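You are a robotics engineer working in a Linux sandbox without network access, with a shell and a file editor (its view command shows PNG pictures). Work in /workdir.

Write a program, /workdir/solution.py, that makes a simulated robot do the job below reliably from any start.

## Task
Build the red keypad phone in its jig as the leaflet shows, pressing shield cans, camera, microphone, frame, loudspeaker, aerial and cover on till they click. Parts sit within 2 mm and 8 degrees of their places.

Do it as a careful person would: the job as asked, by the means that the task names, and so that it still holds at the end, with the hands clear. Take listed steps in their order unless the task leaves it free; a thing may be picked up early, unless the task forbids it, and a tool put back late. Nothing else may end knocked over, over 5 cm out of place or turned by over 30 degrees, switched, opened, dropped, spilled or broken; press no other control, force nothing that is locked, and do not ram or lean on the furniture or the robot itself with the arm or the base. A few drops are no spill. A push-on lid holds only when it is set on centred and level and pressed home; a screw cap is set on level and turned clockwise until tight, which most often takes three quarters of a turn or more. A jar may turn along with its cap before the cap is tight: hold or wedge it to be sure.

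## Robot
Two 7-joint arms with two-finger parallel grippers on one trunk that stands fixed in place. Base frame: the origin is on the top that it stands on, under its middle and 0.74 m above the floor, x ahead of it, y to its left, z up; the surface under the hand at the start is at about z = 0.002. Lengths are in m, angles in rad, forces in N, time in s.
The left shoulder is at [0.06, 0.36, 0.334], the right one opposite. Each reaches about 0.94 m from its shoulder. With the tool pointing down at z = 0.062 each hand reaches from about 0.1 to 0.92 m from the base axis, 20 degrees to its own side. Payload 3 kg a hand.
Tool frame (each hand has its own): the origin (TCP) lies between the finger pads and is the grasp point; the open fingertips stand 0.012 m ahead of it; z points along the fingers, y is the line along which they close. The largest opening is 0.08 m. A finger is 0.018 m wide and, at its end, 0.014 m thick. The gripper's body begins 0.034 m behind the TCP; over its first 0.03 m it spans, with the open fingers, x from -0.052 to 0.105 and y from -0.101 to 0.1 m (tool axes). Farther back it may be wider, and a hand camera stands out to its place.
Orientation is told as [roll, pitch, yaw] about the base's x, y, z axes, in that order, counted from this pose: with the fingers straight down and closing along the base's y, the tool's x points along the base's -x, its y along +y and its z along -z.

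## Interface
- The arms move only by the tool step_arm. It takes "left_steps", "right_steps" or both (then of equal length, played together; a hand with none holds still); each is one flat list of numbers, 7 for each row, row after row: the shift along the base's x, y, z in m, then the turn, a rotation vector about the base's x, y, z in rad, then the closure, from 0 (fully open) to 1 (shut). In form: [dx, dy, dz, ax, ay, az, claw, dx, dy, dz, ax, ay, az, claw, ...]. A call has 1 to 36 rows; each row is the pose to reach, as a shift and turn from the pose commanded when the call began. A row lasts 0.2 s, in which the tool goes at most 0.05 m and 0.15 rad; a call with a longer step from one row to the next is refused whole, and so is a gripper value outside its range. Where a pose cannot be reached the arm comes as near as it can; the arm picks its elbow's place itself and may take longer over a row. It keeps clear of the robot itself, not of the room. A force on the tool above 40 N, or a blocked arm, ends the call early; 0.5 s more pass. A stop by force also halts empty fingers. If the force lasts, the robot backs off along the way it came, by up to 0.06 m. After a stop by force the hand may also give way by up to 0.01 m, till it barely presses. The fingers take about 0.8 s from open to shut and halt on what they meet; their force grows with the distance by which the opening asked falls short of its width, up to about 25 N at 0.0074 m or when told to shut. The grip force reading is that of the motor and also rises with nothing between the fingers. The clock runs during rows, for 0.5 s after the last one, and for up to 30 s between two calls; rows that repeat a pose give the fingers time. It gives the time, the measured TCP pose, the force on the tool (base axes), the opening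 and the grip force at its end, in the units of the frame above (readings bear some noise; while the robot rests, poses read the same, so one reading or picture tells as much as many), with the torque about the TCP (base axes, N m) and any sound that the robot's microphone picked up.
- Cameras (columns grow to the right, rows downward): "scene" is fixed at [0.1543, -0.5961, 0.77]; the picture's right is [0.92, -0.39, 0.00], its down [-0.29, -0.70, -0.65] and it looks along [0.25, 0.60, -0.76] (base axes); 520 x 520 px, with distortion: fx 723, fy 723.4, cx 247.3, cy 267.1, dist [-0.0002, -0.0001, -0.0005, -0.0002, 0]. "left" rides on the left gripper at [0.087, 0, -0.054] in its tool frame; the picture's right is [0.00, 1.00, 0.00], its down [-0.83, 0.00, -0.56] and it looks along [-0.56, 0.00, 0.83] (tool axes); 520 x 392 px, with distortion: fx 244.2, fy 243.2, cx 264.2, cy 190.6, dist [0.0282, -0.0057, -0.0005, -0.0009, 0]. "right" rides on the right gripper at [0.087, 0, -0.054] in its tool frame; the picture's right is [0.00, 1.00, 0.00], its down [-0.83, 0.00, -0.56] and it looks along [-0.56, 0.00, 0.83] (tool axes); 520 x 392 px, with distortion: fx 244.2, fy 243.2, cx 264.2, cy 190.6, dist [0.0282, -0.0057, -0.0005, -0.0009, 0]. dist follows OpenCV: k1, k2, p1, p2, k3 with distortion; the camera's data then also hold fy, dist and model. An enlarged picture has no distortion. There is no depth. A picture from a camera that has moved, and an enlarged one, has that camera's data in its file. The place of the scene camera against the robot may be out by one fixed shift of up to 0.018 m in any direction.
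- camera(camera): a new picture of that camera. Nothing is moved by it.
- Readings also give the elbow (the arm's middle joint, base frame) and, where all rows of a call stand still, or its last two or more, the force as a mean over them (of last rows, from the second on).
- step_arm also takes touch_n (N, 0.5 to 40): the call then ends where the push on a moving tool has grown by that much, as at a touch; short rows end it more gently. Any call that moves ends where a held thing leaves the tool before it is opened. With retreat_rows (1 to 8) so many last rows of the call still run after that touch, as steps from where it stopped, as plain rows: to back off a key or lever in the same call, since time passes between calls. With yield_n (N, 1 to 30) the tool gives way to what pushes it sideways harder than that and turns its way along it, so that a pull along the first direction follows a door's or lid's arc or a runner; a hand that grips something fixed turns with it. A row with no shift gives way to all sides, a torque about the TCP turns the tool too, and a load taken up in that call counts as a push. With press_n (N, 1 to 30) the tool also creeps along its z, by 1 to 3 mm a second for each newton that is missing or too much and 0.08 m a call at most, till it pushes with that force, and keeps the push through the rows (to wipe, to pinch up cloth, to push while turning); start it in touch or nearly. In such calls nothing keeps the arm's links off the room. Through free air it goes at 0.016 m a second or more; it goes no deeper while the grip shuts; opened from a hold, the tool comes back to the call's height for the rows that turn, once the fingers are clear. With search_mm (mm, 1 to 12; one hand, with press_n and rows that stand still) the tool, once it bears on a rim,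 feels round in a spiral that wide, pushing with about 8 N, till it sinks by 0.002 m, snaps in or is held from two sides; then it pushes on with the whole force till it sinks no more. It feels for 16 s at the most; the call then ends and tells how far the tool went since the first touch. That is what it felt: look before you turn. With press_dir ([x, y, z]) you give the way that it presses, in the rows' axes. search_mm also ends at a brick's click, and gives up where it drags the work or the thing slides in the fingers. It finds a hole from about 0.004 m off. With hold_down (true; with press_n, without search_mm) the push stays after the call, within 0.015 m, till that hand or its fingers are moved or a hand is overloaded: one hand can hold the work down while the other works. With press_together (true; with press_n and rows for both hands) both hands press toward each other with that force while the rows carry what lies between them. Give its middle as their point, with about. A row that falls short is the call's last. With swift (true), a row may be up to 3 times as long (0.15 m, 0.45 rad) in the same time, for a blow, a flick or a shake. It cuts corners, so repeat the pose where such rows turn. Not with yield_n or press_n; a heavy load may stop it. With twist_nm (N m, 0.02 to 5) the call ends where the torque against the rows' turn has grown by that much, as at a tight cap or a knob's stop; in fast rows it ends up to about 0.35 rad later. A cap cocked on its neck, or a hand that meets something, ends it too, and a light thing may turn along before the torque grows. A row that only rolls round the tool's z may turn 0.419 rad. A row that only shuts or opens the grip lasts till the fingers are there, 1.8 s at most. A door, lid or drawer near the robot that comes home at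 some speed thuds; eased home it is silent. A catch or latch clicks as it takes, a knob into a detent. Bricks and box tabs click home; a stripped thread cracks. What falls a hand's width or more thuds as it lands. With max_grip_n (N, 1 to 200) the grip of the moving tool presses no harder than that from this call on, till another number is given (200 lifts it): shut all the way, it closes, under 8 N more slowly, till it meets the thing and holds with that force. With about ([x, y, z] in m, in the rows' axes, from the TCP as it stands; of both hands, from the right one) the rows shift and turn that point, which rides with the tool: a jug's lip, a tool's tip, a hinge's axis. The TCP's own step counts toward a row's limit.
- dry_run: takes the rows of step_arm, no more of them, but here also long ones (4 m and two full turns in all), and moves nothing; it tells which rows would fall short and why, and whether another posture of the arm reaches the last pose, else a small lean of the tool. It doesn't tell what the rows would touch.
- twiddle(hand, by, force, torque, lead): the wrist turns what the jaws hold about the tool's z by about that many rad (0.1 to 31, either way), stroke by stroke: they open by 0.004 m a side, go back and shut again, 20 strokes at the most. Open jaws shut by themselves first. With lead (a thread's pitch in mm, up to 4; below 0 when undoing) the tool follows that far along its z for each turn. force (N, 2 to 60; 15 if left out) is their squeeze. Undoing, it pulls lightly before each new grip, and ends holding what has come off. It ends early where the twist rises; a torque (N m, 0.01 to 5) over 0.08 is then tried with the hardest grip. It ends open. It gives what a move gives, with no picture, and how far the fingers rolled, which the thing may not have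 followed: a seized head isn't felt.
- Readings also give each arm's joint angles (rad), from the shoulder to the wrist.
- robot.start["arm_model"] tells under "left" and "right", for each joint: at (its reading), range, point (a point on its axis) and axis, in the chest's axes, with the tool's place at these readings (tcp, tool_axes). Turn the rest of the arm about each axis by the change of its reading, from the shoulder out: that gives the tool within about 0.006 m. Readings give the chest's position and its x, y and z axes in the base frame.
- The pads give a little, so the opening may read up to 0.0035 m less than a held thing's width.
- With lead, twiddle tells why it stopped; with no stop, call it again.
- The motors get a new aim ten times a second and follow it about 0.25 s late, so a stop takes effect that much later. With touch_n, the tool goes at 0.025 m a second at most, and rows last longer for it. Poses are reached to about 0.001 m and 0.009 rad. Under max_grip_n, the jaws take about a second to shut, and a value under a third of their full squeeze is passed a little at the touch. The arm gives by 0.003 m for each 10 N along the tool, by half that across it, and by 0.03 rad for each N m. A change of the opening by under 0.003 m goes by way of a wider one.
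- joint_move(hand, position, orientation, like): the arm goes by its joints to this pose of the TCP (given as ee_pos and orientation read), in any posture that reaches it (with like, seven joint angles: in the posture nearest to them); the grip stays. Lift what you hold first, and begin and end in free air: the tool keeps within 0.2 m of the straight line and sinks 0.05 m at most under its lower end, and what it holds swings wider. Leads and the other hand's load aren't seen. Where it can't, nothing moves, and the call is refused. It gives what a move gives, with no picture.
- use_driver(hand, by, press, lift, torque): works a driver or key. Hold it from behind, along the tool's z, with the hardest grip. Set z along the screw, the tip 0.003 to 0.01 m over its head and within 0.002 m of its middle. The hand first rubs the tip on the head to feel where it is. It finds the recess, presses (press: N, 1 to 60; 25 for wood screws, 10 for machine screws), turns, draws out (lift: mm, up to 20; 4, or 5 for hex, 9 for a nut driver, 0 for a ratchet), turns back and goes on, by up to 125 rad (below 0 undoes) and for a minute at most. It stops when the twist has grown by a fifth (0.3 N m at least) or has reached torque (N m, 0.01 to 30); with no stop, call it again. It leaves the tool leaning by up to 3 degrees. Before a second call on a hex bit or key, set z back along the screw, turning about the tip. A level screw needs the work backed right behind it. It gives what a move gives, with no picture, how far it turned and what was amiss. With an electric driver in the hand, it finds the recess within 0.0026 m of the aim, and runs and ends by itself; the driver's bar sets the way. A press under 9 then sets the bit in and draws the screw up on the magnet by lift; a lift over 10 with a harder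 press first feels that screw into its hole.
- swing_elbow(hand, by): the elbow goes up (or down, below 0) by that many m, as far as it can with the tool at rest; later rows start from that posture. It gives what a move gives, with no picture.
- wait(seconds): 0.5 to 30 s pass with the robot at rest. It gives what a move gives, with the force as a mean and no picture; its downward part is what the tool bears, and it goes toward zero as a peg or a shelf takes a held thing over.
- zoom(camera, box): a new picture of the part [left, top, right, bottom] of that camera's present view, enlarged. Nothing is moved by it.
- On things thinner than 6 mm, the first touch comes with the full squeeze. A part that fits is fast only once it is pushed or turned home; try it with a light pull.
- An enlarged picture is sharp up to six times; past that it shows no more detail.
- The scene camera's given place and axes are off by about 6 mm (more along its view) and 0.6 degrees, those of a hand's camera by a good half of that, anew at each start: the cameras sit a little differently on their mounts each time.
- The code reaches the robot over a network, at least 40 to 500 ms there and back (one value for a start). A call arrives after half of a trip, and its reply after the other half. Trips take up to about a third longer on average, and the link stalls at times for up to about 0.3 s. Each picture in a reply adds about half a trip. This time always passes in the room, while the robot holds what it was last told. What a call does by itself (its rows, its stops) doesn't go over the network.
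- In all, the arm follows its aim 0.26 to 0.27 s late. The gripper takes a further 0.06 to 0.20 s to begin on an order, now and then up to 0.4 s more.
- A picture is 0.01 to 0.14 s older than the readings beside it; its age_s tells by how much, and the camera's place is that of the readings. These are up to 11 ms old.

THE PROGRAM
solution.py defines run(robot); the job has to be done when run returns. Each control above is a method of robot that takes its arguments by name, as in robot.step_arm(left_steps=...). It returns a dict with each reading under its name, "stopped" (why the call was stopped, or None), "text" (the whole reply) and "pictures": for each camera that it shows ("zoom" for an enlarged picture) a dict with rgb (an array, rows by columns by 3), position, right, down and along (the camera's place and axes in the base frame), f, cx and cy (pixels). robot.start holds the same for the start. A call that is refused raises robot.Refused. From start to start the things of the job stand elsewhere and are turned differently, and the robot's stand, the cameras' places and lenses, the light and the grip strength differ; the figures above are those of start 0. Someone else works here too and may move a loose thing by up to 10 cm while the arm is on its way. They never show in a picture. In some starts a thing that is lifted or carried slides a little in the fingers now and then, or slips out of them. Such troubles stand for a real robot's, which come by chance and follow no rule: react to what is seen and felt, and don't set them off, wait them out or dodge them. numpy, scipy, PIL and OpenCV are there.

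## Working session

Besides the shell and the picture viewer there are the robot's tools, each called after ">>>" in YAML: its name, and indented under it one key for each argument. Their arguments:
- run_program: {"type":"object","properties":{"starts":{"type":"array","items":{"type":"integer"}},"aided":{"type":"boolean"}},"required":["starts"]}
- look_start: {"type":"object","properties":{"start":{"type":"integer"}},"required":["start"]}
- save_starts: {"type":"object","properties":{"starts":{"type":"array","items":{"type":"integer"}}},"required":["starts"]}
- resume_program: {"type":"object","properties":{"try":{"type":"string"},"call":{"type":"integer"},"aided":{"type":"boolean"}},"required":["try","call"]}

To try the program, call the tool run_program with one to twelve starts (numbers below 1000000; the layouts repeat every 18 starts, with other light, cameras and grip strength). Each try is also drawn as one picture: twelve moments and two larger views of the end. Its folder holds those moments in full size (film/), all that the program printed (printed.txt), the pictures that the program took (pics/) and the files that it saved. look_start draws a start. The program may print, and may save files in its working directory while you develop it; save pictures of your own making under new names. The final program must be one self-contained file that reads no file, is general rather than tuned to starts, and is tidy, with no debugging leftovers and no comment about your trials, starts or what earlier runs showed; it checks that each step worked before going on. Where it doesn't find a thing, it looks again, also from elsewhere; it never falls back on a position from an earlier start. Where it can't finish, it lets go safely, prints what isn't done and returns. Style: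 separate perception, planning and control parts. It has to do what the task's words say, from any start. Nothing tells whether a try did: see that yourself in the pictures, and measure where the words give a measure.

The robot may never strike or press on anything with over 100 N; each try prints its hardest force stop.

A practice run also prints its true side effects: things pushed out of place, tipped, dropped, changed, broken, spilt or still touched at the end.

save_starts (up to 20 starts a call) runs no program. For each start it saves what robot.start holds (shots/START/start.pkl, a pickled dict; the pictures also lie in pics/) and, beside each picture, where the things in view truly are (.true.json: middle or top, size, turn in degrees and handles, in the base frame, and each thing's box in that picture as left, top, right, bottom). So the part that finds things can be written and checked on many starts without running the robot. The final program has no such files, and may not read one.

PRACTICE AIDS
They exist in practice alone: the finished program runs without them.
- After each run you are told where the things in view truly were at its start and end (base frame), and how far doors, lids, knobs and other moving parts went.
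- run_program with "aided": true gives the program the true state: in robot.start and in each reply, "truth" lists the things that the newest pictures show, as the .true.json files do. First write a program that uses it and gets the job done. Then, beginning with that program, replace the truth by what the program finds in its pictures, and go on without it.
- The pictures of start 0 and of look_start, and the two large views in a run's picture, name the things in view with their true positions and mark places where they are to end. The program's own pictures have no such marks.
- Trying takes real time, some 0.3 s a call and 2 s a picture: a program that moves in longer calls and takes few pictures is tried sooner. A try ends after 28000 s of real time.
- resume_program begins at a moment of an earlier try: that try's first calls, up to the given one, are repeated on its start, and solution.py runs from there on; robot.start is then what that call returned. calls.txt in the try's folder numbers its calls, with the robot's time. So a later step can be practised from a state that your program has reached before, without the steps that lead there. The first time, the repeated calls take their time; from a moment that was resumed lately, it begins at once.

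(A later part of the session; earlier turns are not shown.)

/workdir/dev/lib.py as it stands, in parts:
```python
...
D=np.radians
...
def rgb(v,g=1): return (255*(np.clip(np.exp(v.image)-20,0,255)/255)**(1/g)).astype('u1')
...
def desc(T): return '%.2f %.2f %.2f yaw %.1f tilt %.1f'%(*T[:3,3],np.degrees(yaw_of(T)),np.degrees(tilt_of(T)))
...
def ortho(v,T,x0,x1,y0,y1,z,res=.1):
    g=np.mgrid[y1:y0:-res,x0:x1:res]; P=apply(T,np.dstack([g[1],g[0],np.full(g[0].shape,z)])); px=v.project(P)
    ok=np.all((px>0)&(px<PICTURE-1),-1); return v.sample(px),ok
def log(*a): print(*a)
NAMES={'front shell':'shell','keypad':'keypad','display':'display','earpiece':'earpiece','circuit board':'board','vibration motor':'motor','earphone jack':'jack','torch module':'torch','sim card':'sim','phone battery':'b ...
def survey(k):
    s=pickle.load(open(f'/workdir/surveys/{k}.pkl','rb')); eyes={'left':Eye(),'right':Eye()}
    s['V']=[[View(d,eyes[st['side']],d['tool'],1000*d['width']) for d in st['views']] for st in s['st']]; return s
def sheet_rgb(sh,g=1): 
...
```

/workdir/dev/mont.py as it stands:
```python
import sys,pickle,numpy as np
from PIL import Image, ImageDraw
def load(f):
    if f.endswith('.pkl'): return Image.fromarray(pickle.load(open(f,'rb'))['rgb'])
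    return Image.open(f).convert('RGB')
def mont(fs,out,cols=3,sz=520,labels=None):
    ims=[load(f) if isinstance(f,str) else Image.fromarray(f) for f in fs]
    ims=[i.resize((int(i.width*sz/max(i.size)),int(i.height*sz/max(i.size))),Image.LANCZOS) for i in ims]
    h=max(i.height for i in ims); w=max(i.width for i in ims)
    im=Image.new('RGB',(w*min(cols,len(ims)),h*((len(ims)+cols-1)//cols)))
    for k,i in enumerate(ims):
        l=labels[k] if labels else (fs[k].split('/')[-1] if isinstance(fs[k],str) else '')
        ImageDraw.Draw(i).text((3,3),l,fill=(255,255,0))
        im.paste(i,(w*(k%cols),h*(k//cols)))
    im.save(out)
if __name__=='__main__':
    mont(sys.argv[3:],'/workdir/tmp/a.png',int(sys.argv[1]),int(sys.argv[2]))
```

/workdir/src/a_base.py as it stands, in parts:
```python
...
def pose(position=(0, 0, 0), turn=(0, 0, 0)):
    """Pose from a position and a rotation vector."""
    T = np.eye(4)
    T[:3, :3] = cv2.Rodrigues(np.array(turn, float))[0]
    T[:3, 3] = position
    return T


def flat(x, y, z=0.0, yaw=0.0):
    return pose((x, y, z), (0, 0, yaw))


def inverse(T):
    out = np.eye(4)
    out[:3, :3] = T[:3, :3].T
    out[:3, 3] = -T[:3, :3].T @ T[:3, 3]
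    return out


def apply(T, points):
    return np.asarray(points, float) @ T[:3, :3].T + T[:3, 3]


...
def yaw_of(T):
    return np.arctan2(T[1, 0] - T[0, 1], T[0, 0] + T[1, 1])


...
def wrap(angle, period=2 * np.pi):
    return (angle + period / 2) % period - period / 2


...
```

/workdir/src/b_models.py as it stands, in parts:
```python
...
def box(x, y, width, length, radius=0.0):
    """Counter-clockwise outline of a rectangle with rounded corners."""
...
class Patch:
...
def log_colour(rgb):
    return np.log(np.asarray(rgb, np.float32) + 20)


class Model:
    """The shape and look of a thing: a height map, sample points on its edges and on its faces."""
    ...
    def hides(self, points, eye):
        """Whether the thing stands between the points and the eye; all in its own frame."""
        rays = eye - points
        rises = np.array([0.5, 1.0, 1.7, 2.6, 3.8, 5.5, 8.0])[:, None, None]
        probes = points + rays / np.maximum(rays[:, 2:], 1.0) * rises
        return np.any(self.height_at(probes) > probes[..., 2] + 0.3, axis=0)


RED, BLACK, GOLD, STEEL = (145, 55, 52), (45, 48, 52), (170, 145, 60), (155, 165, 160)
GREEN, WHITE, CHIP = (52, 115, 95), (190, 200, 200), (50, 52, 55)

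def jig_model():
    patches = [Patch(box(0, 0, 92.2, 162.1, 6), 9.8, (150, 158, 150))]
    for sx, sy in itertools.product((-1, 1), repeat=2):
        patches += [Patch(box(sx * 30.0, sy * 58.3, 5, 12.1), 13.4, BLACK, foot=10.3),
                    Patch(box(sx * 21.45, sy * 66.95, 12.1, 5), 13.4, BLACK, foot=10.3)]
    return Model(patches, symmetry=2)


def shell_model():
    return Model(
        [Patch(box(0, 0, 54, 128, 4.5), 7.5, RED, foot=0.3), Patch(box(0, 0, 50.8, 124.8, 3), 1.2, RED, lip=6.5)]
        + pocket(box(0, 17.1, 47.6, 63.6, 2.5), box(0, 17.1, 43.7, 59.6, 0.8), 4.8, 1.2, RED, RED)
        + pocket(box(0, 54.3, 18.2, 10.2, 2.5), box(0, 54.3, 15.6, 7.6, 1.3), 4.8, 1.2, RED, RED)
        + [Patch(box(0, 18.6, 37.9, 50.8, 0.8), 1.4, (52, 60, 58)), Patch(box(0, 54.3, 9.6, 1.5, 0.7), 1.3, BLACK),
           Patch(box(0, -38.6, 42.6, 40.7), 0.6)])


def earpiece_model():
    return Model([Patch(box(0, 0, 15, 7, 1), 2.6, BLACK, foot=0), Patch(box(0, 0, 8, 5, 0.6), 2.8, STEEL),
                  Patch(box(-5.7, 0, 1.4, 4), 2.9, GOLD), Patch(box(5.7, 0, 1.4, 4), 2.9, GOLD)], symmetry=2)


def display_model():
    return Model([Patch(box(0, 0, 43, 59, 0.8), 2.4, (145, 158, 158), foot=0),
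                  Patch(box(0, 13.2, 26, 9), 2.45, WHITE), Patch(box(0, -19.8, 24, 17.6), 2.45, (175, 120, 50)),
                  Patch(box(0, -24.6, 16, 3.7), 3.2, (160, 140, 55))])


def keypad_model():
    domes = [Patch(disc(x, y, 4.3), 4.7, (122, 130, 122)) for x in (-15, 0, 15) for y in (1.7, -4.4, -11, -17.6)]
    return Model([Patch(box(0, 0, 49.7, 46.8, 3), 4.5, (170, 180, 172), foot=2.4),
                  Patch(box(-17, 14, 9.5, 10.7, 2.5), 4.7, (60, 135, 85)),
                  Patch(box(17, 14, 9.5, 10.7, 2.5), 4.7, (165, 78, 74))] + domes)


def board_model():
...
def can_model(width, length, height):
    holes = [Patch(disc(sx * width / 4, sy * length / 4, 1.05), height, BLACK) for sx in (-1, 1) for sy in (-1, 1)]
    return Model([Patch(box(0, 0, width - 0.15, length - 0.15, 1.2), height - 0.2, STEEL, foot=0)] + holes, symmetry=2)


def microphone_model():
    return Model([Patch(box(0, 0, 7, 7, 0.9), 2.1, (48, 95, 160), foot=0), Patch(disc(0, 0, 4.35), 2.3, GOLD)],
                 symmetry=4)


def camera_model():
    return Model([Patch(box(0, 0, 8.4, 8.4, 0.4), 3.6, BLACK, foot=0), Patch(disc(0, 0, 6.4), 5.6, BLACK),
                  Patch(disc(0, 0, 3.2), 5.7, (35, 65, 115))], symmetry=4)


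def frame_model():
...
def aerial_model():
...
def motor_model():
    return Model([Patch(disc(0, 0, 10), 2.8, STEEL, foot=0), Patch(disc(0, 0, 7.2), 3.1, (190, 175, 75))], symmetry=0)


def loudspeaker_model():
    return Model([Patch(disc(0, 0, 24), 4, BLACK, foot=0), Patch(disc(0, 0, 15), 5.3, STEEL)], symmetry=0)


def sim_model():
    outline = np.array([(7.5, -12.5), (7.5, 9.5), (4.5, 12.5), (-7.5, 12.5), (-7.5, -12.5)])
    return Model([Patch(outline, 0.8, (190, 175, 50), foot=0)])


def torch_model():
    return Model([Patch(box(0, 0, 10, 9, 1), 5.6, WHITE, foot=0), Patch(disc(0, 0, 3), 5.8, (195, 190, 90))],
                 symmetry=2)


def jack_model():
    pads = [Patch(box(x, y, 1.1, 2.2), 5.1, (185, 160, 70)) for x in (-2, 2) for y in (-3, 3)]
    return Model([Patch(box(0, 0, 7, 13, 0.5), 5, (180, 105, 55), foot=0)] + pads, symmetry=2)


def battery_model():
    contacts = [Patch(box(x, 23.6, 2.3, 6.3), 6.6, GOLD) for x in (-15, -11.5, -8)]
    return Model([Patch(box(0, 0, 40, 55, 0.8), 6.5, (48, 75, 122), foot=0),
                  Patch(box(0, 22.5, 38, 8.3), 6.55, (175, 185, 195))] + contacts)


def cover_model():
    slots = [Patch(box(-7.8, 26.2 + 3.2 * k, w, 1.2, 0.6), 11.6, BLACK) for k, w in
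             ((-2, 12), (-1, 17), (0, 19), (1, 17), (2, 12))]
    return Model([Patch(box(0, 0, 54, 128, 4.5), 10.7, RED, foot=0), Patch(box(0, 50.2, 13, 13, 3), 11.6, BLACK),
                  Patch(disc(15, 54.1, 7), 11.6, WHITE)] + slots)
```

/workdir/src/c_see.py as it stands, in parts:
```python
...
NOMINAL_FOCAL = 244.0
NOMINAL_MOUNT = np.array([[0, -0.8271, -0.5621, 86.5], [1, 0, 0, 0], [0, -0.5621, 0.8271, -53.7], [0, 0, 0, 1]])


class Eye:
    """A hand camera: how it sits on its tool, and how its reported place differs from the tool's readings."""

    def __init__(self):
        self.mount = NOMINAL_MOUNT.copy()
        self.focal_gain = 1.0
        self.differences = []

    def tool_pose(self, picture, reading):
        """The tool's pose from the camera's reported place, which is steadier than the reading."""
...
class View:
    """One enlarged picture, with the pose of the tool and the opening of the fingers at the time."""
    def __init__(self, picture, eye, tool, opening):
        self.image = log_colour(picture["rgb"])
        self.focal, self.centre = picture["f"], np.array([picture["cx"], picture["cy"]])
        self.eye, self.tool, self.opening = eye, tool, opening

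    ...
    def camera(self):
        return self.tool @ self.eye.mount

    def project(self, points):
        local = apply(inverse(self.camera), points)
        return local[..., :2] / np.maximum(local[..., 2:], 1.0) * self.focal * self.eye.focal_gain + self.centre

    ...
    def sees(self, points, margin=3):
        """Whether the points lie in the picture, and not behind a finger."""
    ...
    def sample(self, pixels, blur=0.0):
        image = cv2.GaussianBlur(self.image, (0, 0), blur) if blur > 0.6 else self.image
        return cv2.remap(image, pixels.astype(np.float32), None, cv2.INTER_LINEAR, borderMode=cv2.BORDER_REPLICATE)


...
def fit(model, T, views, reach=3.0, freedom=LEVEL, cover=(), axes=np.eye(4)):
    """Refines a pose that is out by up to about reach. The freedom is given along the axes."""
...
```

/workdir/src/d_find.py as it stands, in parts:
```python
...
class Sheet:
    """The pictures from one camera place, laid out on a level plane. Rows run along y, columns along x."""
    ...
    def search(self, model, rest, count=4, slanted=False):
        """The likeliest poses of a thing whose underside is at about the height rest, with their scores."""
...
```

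View /workdir/tmp/a.png

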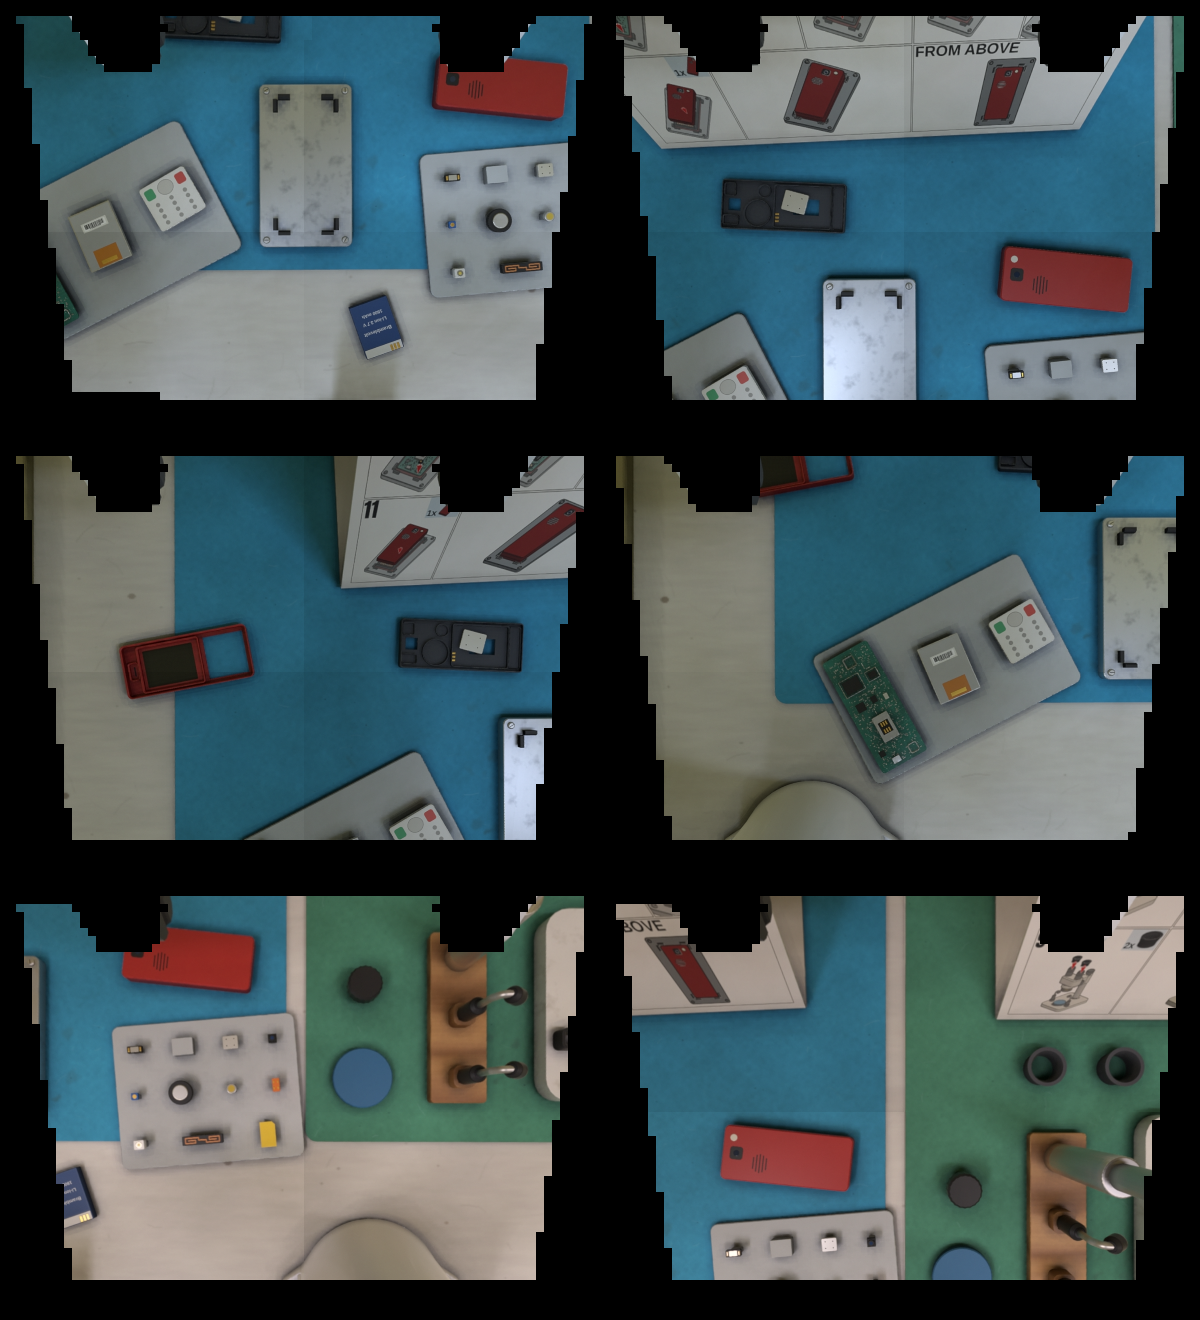

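```bash
cd /workdir; sed -i "s/'round loudspeaker':'speaker'}/'round loudspeaker':'speaker','aerial':'aerial','back cover':'cover'}/" dev/lib.py; cat >> dev/lib.py <<'E'
def truth_poses(s):
    out={}
    for n,t in s['truth'].items():
        if n in NAMES: out[NAMES[n]]=flat(t['centre'][0]*1000,t['centre'][1]*1000,t['foot_top_z'][0]*1000,D(t['yaw']))
    return out
M=dict(shell=shell_model(),earpiece=earpiece_model(),display=display_model(),keypad=keypad_model(),board=board_model(),scan=can_model(15,13,2.6),lcan=can_model(24,20,2.6),microphone=microphone_model(),camera=camera_model(),frame=frame_model(),aerial=aerial_model(),motor=motor_model(),speaker=loudspeaker_model(),sim=sim_model(),torch=torch_model(),jack=jack_model(),battery=battery_model(),cover=cover_model())
E
cat > tmp/t.py <<'E'
import sys; sys.path.insert(0,'/workdir/dev')
from lib import *
for k in range(18):
    s=survey(k); P=truth_poses(s); line=''
    for side in ('left','right'):
        px=np.vstack([np.exp(v.image[::4,::4]).reshape(-1,3)-20 for st,V in zip(s['st'],s['V']) if st['side']==side for v in V[:4]] or [np.zeros((0,3))])
        if not len(px): continue
        blue=px[(px[:,2]>1.7*px[:,0])&(px[:,1]>1.5*px[:,0])&(px[:,2]>px[:,1])]
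        m=np.median(blue,0)
        # tray between parts
        pts=np.array([(P[a][:3,3]+P[b][:3,3])/2 for a,b in(('earpiece','microphone'),('torch','microphone'),('motor','jack'),('jack','camera'),('scan','motor'),('keypad','display'))]); pts[:,2]=6
        cs=[np.exp(v.sample(v.project(p[None])[None],2)[0,0])-20 for st,V in zip(s['st'],s['V']) if st['side']==side for v in V[:4] for p in pts if v.sees(p[None])[0]]
        t=np.median(cs,0) if cs else np.zeros(3)
        line+=' | %s mat %3d %3d %3d tray %3d %3d %3d ratio %s'%(side[0],*m,*t,np.round(m/(t+1e-6),2))
    print(k,line)
E
python tmp/t.py
```

```text
0  | l mat  37  98 124 tray 127 141 147 ratio [0.3  0.7  0.84] | r mat  47 119 161 tray 149 164 179 ratio [0.32 0.73 0.9 ]
1  | l mat  49 114 135 tray 159 164 164 ratio [0.31 0.69 0.82] | r mat  58 131 160 tray 181 184 184 ratio [0.32 0.72 0.87]
2  | l mat  37  93 110 tray 105 112 106 ratio [0.36 0.82 1.03] | r mat  44 109 133 tray 145 161 163 ratio [0.3  0.68 0.82]
3  | l mat  37  91 112 tray 135 145 151 ratio [0.27 0.63 0.74] | r mat  49 105 126 tray 166 157 153 ratio [0.3  0.67 0.82]
4  | l mat  51 119 145 tray 142 150 147 ratio [0.36 0.8  0.99]
5  | l mat  31  86 108 tray 135 152 163 ratio [0.24 0.57 0.67] | r mat  42 108 137 tray 141 153 157 ratio [0.3  0.7  0.88]
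6  | l mat  41  98 114 tray 151 159 158 ratio [0.28 0.62 0.72] | r mat  76 165 202 tray 220 228 228 ratio [0.34 0.73 0.89]
7  | l mat  45 105 123 tray 146 154 147 ratio [0.31 0.68 0.83]
8  | l mat  47 110 130 tray 157 164 166 ratio [0.3  0.67 0.79] | r mat  49 119 147 tray 162 172 172 ratio [0.31 0.69 0.85]
9  | l mat  35  86 108 tray 132 141 146 ratio [0.27 0.61 0.74] | r mat  58 136 169 tray 183 195 198 ratio [0.32 0.7  0.86]
10  | l mat  47 108 125 tray 124 128 120 ratio [0.38 0.84 1.03] | r mat  45 110 137 tray 148 160 165 ratio [0.3  0.69 0.83]
11  | l mat  40  94 112 tray 135 142 141 ratio [0.3  0.66 0.79] | r mat  46 111 136 tray 153 166 164 ratio [0.3  0.67 0.83]
12  | l mat  40 101 133 tray 126 138 145 ratio [0.32 0.74 0.92]
13  | l mat  44 105 125 tray 158 168 168 ratio [0.28 0.62 0.74] | r mat  51 119 142 tray 157 163 158 ratio [0.32 0.73 0.89]
14  | l mat  39  86  98 tray 104 103  97 ratio [0.37 0.83 1.01] | r mat  53 112 139 tray 167 169 169 ratio [0.32 0.67 0.82]
15  | l mat  40  94 108 tray 140 144 138 ratio [0.29 0.65 0.78] | r mat  45 101 122 tray 147 154 149 ratio [0.3  0.66 0.81]
16  | l mat  49 118 140 tray 177 188 190 ratio [0.28 0.63 0.74] | r mat  54 129 168 tray 159 172 176 ratio [0.34 0.75 0.95]
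17  | l mat  39  95 108 tray 148 159 153 ratio [0.26 0.6  0.71] | r mat  58 130 154 tray 178 185 179 ratio [0.33 0.71 0.86]
```

```bash
cd /workdir; python - <<'E'
import re
s=open('src/c_see.py').read()
s=s.replace('''NOMINAL_MOUNT = np.array([[0, -0.8271, -0.5621, 86.5], [1, 0, 0, 0], [0, -0.5621, 0.8271, -53.7], [0, 0, 0, 1]])
''','''NOMINAL_MOUNT = np.array([[0, -0.8271, -0.5621, 86.5], [1, 0, 0, 0], [0, -0.5621, 0.8271, -53.7], [0, 0, 0, 1]])
MAT_BLUE = np.array([46, 107, 130])


def is_blue(rgb):
    red, green, blue = np.moveaxis(np.asarray(rgb, np.float32), -1, 0)
    return (blue > 1.7 * red) & (green > 1.5 * red) & (blue > green) & (blue > 40)
''')
s=s.replace('''        self.differences = []

''','''        self.colour_gain = np.ones(3)
        self.differences, self.blues = [], np.zeros((0, 3))

    def balance(self, rgb):
        """Sets the colour gains by the blue mat, where the picture shows some of it."""
        pixels = rgb[::6, ::6]
        self.blues = np.vstack([self.blues, pixels[is_blue(pixels)]])
        if len(self.blues) > 200:
            self.colour_gain = MAT_BLUE / np.median(self.blues, axis=0)

''')
s=s.replace('''log_colour(picture["rgb"])''','''log_colour(picture["rgb"] * eye.colour_gain)''')
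open('src/c_see.py','w').write(s)
s=open('dev/lib.py').read()
s=s.replace('''    s['V']=[[View(d,eyes[st['side']],d['tool'],1000*d['width']) for d in st['views']] for st in s['st']]; return s''','''    s['V']=[]
    for st in s['st']:
        e=eyes[st['side']]; e.balance(st['views'][4]['rgb']); s['V'].append([View(d,e,d['tool'],1000*d['width']) for d in st['views']])
    return s''')
open('dev/lib.py','w').write(s)
E
cat > tmp/t.py <<'E'
import sys; sys.path.insert(0,'/workdir/dev')
from lib import *
acc={}
M['jig']=jig_model()
for k in range(18):
    s=survey(k); P=truth_poses(s); P['jig']=s['J']
    for n,T in P.items():
        m=M[n]
        for V in s['V']:
            vs=[v for v in V[:4] if v.sees(apply(T,m.points)).mean()>.6]
            if not vs: continue
            f=fit(m,T,vs[:1],6)
            if f.support<.55: continue
            v=vs[0]; pts=apply(f.pose,m.face_points); ok=v.sees(pts)&~m.hides(m.face_points,apply(inverse(f.pose),v.camera[:3,3]))
            c=np.exp(v.sample(v.project(pts)[None])[0])-20
            cols=[m.patches[i].colour for i in m.face_owners]
            for col in set(cols):
                sel=ok&np.array([x==col for x in cols])
                if sel.sum(): acc.setdefault((n,col),[]).append(np.median(c[sel],0))
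for (n,col),a in sorted(acc.items()):
    a=np.array(a); L=log_colour(a); b=L.mean(1); print(n,col,len(a),'med',np.median(a,0).round().astype(int),'bright sd %.2f max %.2f min %.2f'%(b.std(),b.max()-np.median(b),b.min()-np.median(b)),'tint sd %.3f'%np.linalg.norm((L-b[:,None]).std(0)))
E
time python tmp/t.py
```

```text
aerial (45, 48, 52) 27 med [59 55 53] bright sd 0.13 max 0.29 min -0.22 tint sd 0.050
aerial (150, 105, 62) 27 med [168 124  92] bright sd 0.11 max 0.23 min -0.19 tint sd 0.049
battery (48, 75, 122) 42 med [ 48  70 104] bright sd 0.10 max 0.18 min -0.23 tint sd 0.047
battery (170, 145, 60) 42 med [177 146  73] bright sd 0.23 max 0.56 min -0.44 tint sd 0.120
battery (175, 185, 195) 42 med [181 181 172] bright sd 0.17 max 0.21 min -0.96 tint sd 0.026
board (50, 52, 55) 20 med [35 36 32] bright sd 0.18 max 0.64 min -0.13 tint sd 0.041
board (52, 115, 95) 20 med [42 77 61] bright sd 0.20 max 0.67 min -0.13 tint sd 0.066
board (155, 165, 160) 20 med [136 127 112] bright sd 0.29 max 0.86 min -0.14 tint sd 0.089
camera (35, 65, 115) 48 med [42 57 84] bright sd 0.31 max 1.19 min -0.13 tint sd 0.094
camera (45, 48, 52) 48 med [45 49 49] bright sd 0.12 max 0.28 min -0.22 tint sd 0.025
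cover (45, 48, 52) 3 med [41 42 40] bright sd 0.07 max 0.12 min -0.04 tint sd 0.023
cover (145, 55, 52) 3 med [144  49  44] bright sd 0.07 max 0.11 min -0.05 tint sd 0.053
cover (190, 200, 200) 2 med [183 184 173] bright sd 0.01 max 0.01 min -0.01 tint sd 0.013
display (145, 158, 158) 30 med [140 138 126] bright sd 0.08 max 0.16 min -0.14 tint sd 0.031
display (160, 140, 55) 27 med [178 146  62] bright sd 0.17 max 0.49 min -0.29 tint sd 0.114
display (175, 120, 50) 30 med [153  99  47] bright sd 0.10 max 0.34 min -0.15 tint sd 0.123
display (190, 200, 200) 30 med [176 170 159] bright sd 0.11 max 0.17 min -0.25 tint sd 0.029
earpiece (45, 48, 52) 64 med [61 59 52] bright sd 0.23 max 0.77 min -0.47 tint sd 0.073
earpiece (155, 165, 160) 64 med [190 185 174] bright sd 0.27 max 0.52 min -0.45 tint sd 0.084
earpiece (170, 145, 60) 64 med [203 170 109] bright sd 0.30 max 0.55 min -1.02 tint sd 0.157
frame (45, 48, 52) 45 med [50 52 55] bright sd 0.11 max 0.19 min -0.21 tint sd 0.026
frame (170, 145, 60) 45 med [152 125  71] bright sd 0.30 max 0.62 min -0.60 tint sd 0.109
jack (180, 105, 55) 36 med [194 114  59] bright sd 0.09 max 0.23 min -0.15 tint sd 0.109
jack (185, 160, 70) 36 med [214 161  82] bright sd 0.18 max 0.35 min -0.24 tint sd 0.135
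jig (45, 48, 52) 10 med [37 37 37] bright sd 0.08 max 0.10 min -0.16 tint sd 0.024
jig (150, 158, 150) 10 med [154 151 142] bright sd 0.08 max 0.10 min -0.17 tint sd 0.024
keypad (60, 135, 85) 38 med [ 71 131  91] bright sd 0.16 max 0.61 min -0.29 tint sd 0.103
keypad (122, 130, 122) 42 med [132 132 121] bright sd 0.09 max 0.15 min -0.24 tint sd 0.024
keypad (165, 78, 74) 37 med [167  81  76] bright sd 0.16 max 0.60 min -0.32 tint sd 0.141
keypad (170, 180, 172) 42 med [180 180 169] bright sd 0.08 max 0.16 min -0.23 tint sd 0.027
lcan (45, 48, 52) 44 med [124 124 107] bright sd 0.25 max 0.60 min -0.68 tint sd 0.073
lcan (155, 165, 160) 44 med [178 171 153] bright sd 0.19 max 0.52 min -0.23 tint sd 0.059
microphone (48, 95, 160) 51 med [ 65  97 139] bright sd 0.09 max 0.17 min -0.26 tint sd 0.055
microphone (170, 145, 60) 51 med [188 155  91] bright sd 0.27 max 0.56 min -0.42 tint sd 0.139
motor (155, 165, 160) 51 med [173 161 152] bright sd 0.20 max 0.42 min -0.31 tint sd 0.059
motor (190, 175, 75) 51 med [181 160  75] bright sd 0.09 max 0.20 min -0.18 tint sd 0.038
scan (45, 48, 52) 64 med [107 109 103] bright sd 0.39 max 0.51 min -1.19 tint sd 0.076
scan (155, 165, 160) 64 med [212 215 206] bright sd 0.18 max 0.28 min -0.35 tint sd 0.051
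shell (52, 60, 58) 20 med [32 31 22] bright sd 0.06 max 0.15 min -0.11 tint sd 0.047
shell (145, 55, 52) 20 med [90 29 26] bright sd 0.09 max 0.26 min -0.11 tint sd 0.074
sim (190, 175, 50) 24 med [207 179  64] bright sd 0.10 max 0.21 min -0.10 tint sd 0.099
speaker (45, 48, 52) 51 med [53 55 55] bright sd 0.15 max 0.35 min -0.26 tint sd 0.026
speaker (155, 165, 160) 51 med [185 185 178] bright sd 0.23 max 0.42 min -0.43 tint sd 0.054
torch (190, 200, 200) 34 med [196 200 191] bright sd 0.11 max 0.28 min -0.24 tint sd 0.036
torch (195, 190, 90) 34 med [196 184 102] bright sd 0.16 max 0.51 min -0.48 tint sd 0.141
real	0m18.371s
user	0m33.446s
sys	0m0.302s
```

```bash
cd /workdir; python - <<'E'
s=open('src/b_models.py').read()
for a,b in [('RED, BLACK, GOLD, STEEL = (145, 55, 52), (45, 48, 52), (170, 145, 60), (155, 165, 160)','RED, BLACK, GOLD, STEEL = (125, 42, 38), (48, 50, 52), (185, 152, 78), (180, 178, 168)'),
('GREEN, WHITE, CHIP = (52, 115, 95), (190, 200, 200), (50, 52, 55)','GREEN, WHITE, CHIP = (46, 92, 72), (188, 188, 178), (40, 42, 40)'),
('(150, 158, 150)','(154, 151, 142)'),('(52, 60, 58)','(40, 41, 35)'),('(145, 158, 158)','(142, 140, 130)'),('(175, 120, 50)','(160, 105, 48)'),('(160, 140, 55)','GOLD'),
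('(122, 130, 122)','(132, 132, 121)'),('(170, 180, 172)','(180, 180, 170)'),('(60, 135, 85)','(70, 131, 90)'),('(165, 78, 74)','(167, 81, 76)'),('(48, 95, 160)','(58, 96, 144)'),('(35, 65, 115)','(40, 60, 95)'),
('(150, 105, 62)','(175, 124, 85)'),('(190, 175, 75)','(181, 160, 75)'),('(190, 175, 50)','(207, 179, 64)'),('(195, 190, 90)','(196, 184, 102)'),('(185, 160, 70)','(210, 165, 80)'),('(180, 105, 55)','(194, 114, 59)'),('(48, 75, 122)','(48, 70, 104)'),('(175, 185, 195)','WHITE')]:
    assert a in s,a; s=s.replace(a,b)
open('src/b_models.py','w').write(s)
E
cat > tmp/t.py <<'E'
import sys; sys.path.insert(0,'/workdir/dev')
from lib import *
cv2.setNumThreads(1)
REST=dict(shell=2,frame=2,cover=2,battery=2,lcan=2,scan=11.3)
for k in map(int,sys.argv[1:]):
    s=survey(k); P=truth_poses(s); t=time.time()
    sheets=[Sheet(V[:4],V[0].camera[:3,3]+[10,0,0],np.array([220,300]),.55) for V in s['V']]; out=[]
    for n,m in M.items():
        c=[]
        for sh in sheets:
            for sc,T in sh.search(m,REST.get(n,13.1),3): c.append((sc,T,sh))
        c.sort(key=lambda x:-x[0]); r=[]
        for sc,T,sh in c[:8]:
            vs=[v for v in sh.views if v.sees(apply(T,m.points)).mean()>.2]
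            if not vs: continue
            f=fit(m,T,vs,3); ok=n in P and np.linalg.norm(f.pose[:2,3]-P[n][:2,3])<9+m.radius/10 and (not m.symmetry or abs(wrap(yaw_of(f.pose)-yaw_of(P[n]),2*np.pi/m.symmetry))<.2)
            r.append((ok,sc,f.support,f.likeness,f.pose))
        g=[x for x in r if x[0]]; b=[x for x in r if not x[0]]; key=lambda x:x[1]*x[2]*x[3]
        G=max(g,key=key) if g else (0,0,0,0); B=max(b,key=key) if b else (0,0,0,0,np.eye(4))
        out.append((n,n in P,G[1:4],B[1:4],B[4][:2,3]-s['J'][:2,3]))
    pickle.dump(out,open(f'tmp/det{k}.pkl','wb')); print(k,'%.1fs'%(time.time()-t),flush=True)
E
cat > tmp/t2.py <<'E'
import pickle,numpy as np
np.set_printoptions(precision=2,suppress=True,linewidth=200)
R=[pickle.load(open(f'/workdir/tmp/det{k}.pkl','rb')) for k in range(18)]
for i in range(18):
    n=R[0][i][0]; print('%-10s'%n,'good',' '.join('%2d'%(100*np.prod(r[i][2])) if r[i][1] else ' -' for r in R),'| bad',' '.join('%2d'%(100*np.prod(r[i][3])) for r in R))
E
(OMP_NUM_THREADS=1 python tmp/t.py 0 1 2 3 4 5 6 7 8 & OMP_NUM_THREADS=1 python tmp/t.py 9 10 11 12 13 14 15 16 17; wait) | tr '\n' ' '; echo; python tmp/t2.py
```

```text
9 33.5s 0 34.1s 10 32.0s 1 31.8s 2 31.1s 11 31.6s 12 31.9s 3 32.3s 13 32.1s 4 31.8s 14 31.4s 5 33.1s 15 31.0s 6 31.8s 7 30.1s 16 33.1s 17 32.2s 8 33.2s 
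shell      good 69 66 70 63 69 67 53 56 72 67 63 70 64 59 68 72 68 65 | bad 21 19 20 19 19 18 19 18 24 19 21 19 19 21 20 19 18 20
earpiece   good 71 70 74 68 62 73 72 60 71 69 72 70 75 71 76 66 74 66 | bad 24 26 29 25 31 27 24 21 24 26 30 25 26 23 26 26 26 25
display    good 68 69 74 77 65 75 65 75 78 73 77 69 76 61 68 76 64 72 | bad 16 14 18 17 20 17 17 16 16 16 16 16 17 15 18 16 16 18
keypad     good 79 83 85 83 76 82 73 79 87 88 84 82 88 74 79 89 81 81 | bad 11 12 21  9 15 13 13 14 12  9 17 12 16 11 10 18 12 13
board      good 66 64 64 63 44 61 51 57 66 67 63 65 50 60 52 66 64 59 | bad  7  8  8  8  9  7 12  9 12 12 12  8  9 12  8 13 13  8
scan       good 66 76 80 69 74 75 78 67 74 67 76 77 74 69 73 78 76 71 | bad 29 31 34 29 29 35 28 28 30 31 34 29 27 31 30 34 32 29
lcan       good 83 87 78 83 82 80 61 77 86 79 70 81 40 85 52 43 89 82 | bad 29 32 38 31 38 36 31 30 33 30 34 27 38 33 35 38 33 32
microphone good 68 63 67 55 65 67 56 49 60 63 65 62 71 59 65 69 64 51 | bad  9  9  8  8  9  9  9 10  9 10  9  9  8  9  9  9  9  8
camera     good 64 66 69 65 63 70 69 63 67 66 67 64 66 68 68 70 65 67 | bad 27 24 24 26 29 25 25 26 23 24 27 30 22 27 20 25 31 30
frame      good 64 62 64 54 62 64 58 59 60 53 63 62 65 61 64 65 62 62 | bad 28 27 22 26 24 29 25 21 24 23 25 24 24 29 23 27 30 26
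aerial     good  - 62 67  - 67  - 67 59 63 56 70 66 71 57 61 67 63 64 | bad 50 22 17 59 18 68 14 19 15 15 14 12 21 13 14 22 15 15
motor      good 66 69 78 54 63 67 66 56 63 59 64 70 70 64 72 74 71 54 | bad 19 26 32 27 28 34 19 22 24 25 22 24 24 26 31 26 22 25
speaker    good 72 77 81 77 74 80 80 76 80 71 79 79 80 75 81 80 78 79 | bad 17 18 20 16 21 25 17 19 19 17 19 20 26 16 17 23 19 19
sim        good 72 45 67 82 82 81 68 79 81 73 80 27 83 13 83 89 87 83 | bad 29 32 43 34 33 30 38 36 38 29 26 34 43 74 38 31 23 34
torch      good 63 69 66 68 79 59 66 61 63 68 67 57 65 66 66 65 67 68 | bad 43 37 45 42 37 43 45 39 42 41 42 44 39 42 40 41 39 44
jack       good 51 65 71 51 63 60 58 60 63 65 69 68 67 66 72 70 55 51 | bad 27 19 30 27 22 29 23 24 25 21 24 24 29 28 26 25 25 26
battery    good 64 64 70 64 71 66 63 63 66 65 62 69 72 54 71 62 71 62 | bad 18 16  9 15 16 16 11 17 15 16 14 14 17 19 14 16 17 18
cover      good  -  -  -  - 70  -  -  -  -  -  -  -  -  -  - 77  -  - | bad 70 81 81 69  8 73 54 75 69 78 69 75 79 66 69  6 62 75
```

```bash
cd /workdir
python - <<'E'
s=open('/workdir/src/b_models.py').read()
s=s.replace('''def shell_model():''','''def tray_model(width):
    return Model([Patch(box(0, 0, width, 146, 8), 4, (150, 155, 155))], symmetry=2)


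def shell_model():''')
open('/workdir/src/b_models.py','w').write(s)
E
cat > tmp/t.py <<'E'
import sys; sys.path.insert(0,'/workdir/dev')
from lib import *
TR=[tray_model(186),tray_model(236)]; ims=[]
for k in range(18):
    s=survey(k); P=truth_poses(s); t=time.time()
    sheets=[Sheet(V[:4],V[0].camera[:3,3]+[10,0,0],np.array([220,300]),.55) for V in s['V']]; line=''
    for m,ref in zip(TR,('speaker','display')):
        c=sorted([(sc,T,sh) for sh in sheets for sc,T in sh.search(m,2,2)],key=lambda x:-x[0]); r=[]
        for sc,T,sh in c[:5]:
            f=fit(m,T,sh.views,6); d=inverse(f.pose)@P[ref]; r.append((sc*f.score,sc,f.support,f.likeness,d))
        r.sort(key=lambda x:-x[0]); line+=' | '+' ; '.join('%.2f %.2f %.2f (%.0f %.0f %.0f)'%(*x[1:4],*abs(x[4][:2,3]),np.degrees(wrap(yaw_of(x[4]),np.pi))) for x in r[:3])
    print(k,line)
E
time python tmp/t.py
```

```text
0  | 0.79 0.86 0.95 (26 2 0) ; 0.76 0.51 0.92 (278 156 23) ; 0.74 0.47 0.92 (279 156 23) | 0.75 0.57 0.83 (3 1 -4) ; 0.74 0.58 0.83 (2 2 -4) ; 0.61 0.57 0.79 (393 24 -27)
1  | 0.83 0.95 0.95 (27 2 0) ; 0.91 0.57 0.95 (26 1 0) ; 0.68 0.75 0.84 (217 250 30) | 0.57 0.84 0.86 (3 0 -4) ; 0.69 0.68 0.86 (2 0 -4) ; 0.63 0.63 0.78 (296 117 -34)
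2  | 0.84 0.77 0.95 (333 63 -1) ; 0.80 0.51 0.95 (21 4 0) ; 0.55 0.54 0.85 (394 65 -2) | 0.84 0.78 0.89 (1 3 -4) ; 0.86 0.74 0.90 (1 3 -5) ; 0.55 0.51 0.84 (135 3 -4)
3  | 0.68 0.88 0.95 (331 164 -22) ; 0.83 0.72 0.96 (26 1 0) ; 0.77 0.76 0.92 (332 165 -22) | 0.72 0.83 0.83 (2 1 -4) ; 0.58 0.52 0.88 (443 18 18) ; 0.49 0.43 0.96 (47 43 86)
4  | 0.80 0.62 0.95 (27 1 0) ; 0.71 0.68 0.93 (22 2 0) ; 0.65 0.59 0.94 (303 101 26) | 0.72 0.63 0.91 (1 2 -4) ; 0.58 0.50 0.86 (390 50 -30) ; 0.47 0.54 0.89 (334 48 -30)
5  | 0.89 0.67 0.95 (25 7 -1) ; 0.73 0.61 0.93 (381 3 -7) ; 0.52 0.70 0.94 (379 1 -7) | 0.71 0.58 0.85 (0 3 -4) ; 0.61 0.52 0.86 (454 31 2) ; 0.44 0.59 0.94 (256 236 -85)
6  | 0.83 0.91 0.96 (26 0 0) ; 0.78 0.43 0.93 (334 46 -2) ; 0.54 0.48 0.97 (20 6 -90) | 0.72 0.53 0.82 (4 1 -4) ; 0.56 0.63 0.82 (373 31 -4) ; 0.44 0.48 0.92 (192 313 -2)
7  | 0.84 0.95 0.95 (27 1 -0) ; 0.84 0.94 0.95 (28 0 -0) ; 0.77 0.57 0.95 (208 238 17) | 0.78 0.66 0.90 (4 1 -3) ; 0.68 0.63 0.82 (349 158 -20) ; 0.67 0.52 0.80 (318 159 -20)
8  | 0.84 0.88 0.96 (28 3 0) ; 0.77 0.78 0.93 (329 22 -9) ; 0.70 0.70 0.93 (330 21 -9) | 0.70 0.74 0.84 (1 2 -4) ; 0.66 0.62 0.88 (402 37 6) ; 0.55 0.55 0.81 (38 2 -4)
9  | 0.82 0.87 0.93 (302 176 22) ; 0.76 0.83 0.92 (302 175 22) ; 0.81 0.57 0.97 (24 3 0) | 0.77 0.97 0.84 (1 0 -4) ; 0.54 0.99 0.85 (1 1 -4) ; 0.54 0.40 0.83 (292 288 -26)
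10  | 0.89 0.65 0.96 (26 1 0) ; 0.87 0.63 0.96 (22 2 0) ; 0.71 0.75 0.93 (366 38 -3) | 0.70 0.72 0.83 (2 1 -3) ; 0.65 0.56 0.88 (441 63 0) ; 0.57 0.44 0.71 (368 63 0)
11  | 0.84 0.88 0.96 (29 1 0) ; 0.73 0.64 0.90 (344 109 -6) ; 0.71 0.63 0.89 (345 109 -6) | 0.70 0.61 0.81 (2 5 -4) ; 0.58 0.60 0.91 (412 145 2) ; 0.61 0.61 0.80 (3 5 -4)
12  | 0.92 0.62 0.93 (23 4 1) ; 0.85 0.64 0.94 (25 3 1) ; 0.73 0.64 0.96 (327 45 -2) | 0.76 0.62 0.91 (2 2 -4) ; 0.71 0.37 0.91 (298 85 2) ; 0.51 0.60 0.80 (400 53 -1)
13  | 0.93 0.57 0.94 (27 6 -0) ; 0.61 0.70 0.95 (21 5 0) ; 0.71 0.48 0.95 (239 236 32) | 0.75 0.54 0.83 (0 0 -4) ; 0.67 0.49 0.87 (406 56 -36) ; 0.51 0.59 0.88 (4 3 -4)
14  | 0.88 0.52 0.96 (22 3 -1) ; 0.77 0.59 0.92 (321 176 -3) ; 0.74 0.57 0.95 (26 3 -1) | 0.74 0.53 0.82 (2 4 -4) ; 0.63 0.46 0.88 (402 160 -2) ; 0.51 0.45 0.83 (361 159 -2)
15  | 0.89 0.96 0.95 (22 2 0) ; 0.64 0.93 0.96 (371 86 -14) ; 0.73 0.79 0.92 (371 88 -14) | 0.78 0.89 0.84 (2 5 -5) ; 0.63 0.69 0.87 (449 17 9) ; 0.50 0.47 0.93 (230 337 15)
16  | 0.95 0.94 0.95 (23 3 -0) ; 0.78 0.62 0.92 (271 120 8) ; 0.69 0.55 0.88 (87 3 1) | 0.78 0.58 0.85 (2 1 -4) ; 0.74 0.58 0.82 (4 0 -4) ; 0.66 0.65 0.81 (358 79 -12)
17  | 0.83 0.89 0.96 (28 4 0) ; 0.78 0.66 0.93 (374 35 -3) ; 0.72 0.64 0.92 (376 36 -3) | 0.76 0.58 0.85 (0 4 -4) ; 0.74 0.58 0.84 (1 3 -4) ; 0.55 0.61 0.86 (455 22 -1)
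real	0m22.043s
user	0m32.698s
sys	0m0.762s
```

```bash
cd /workdir; cat > tmp/t.py <<'E'
import sys; sys.path.insert(0,'/workdir/dev')
from lib import *
ims=[]
for k,w,ref,st in((1,186,'speaker',4),(16,186,'speaker',4),(9,236,'display',3),(3,236,'display',3)):
    s=survey(k); P=truth_poses(s); V=s['V'][st]; m=tray_model(w)
    sh=Sheet(V[:4],P[ref][:3,3],np.array([160,160]),.55); T=sh.search(m,2,1)[0][1]; f=fit(m,T,V[:4],6); print(desc(f.pose),f.support)
    im=np.zeros((450,650,3),np.float32)
    for v in V[:4]:
        a,ok=ortho(v,f.pose,-130,130,-90,90,6,.4); im[ok]=a[ok]
    im=np.uint8(np.clip(np.exp(im)-20,0,255)); o=m.patches[0].outline
    for p in m.points[::3]: cv2.circle(im,(int((p[0]+130)/.4),int((90-p[1])/.4)),1,(255,0,0),-1)
    ims.append(im)
Image.fromarray(np.vstack([np.hstack(ims[:2]),np.hstack(ims[2:])])).save('tmp/a.png')
E
python tmp/t.py
```

```text
309.40 -169.41 2.00 yaw 90.8 tilt 0.0 0.5677198821979663
313.65 -87.69 2.00 yaw 91.1 tilt 0.0 0.9378714218852712
304.62 222.72 2.00 yaw 104.1 tilt 0.0 0.9723617357889235
242.87 222.45 2.00 yaw 117.3 tilt 0.0 0.831608111591593
```

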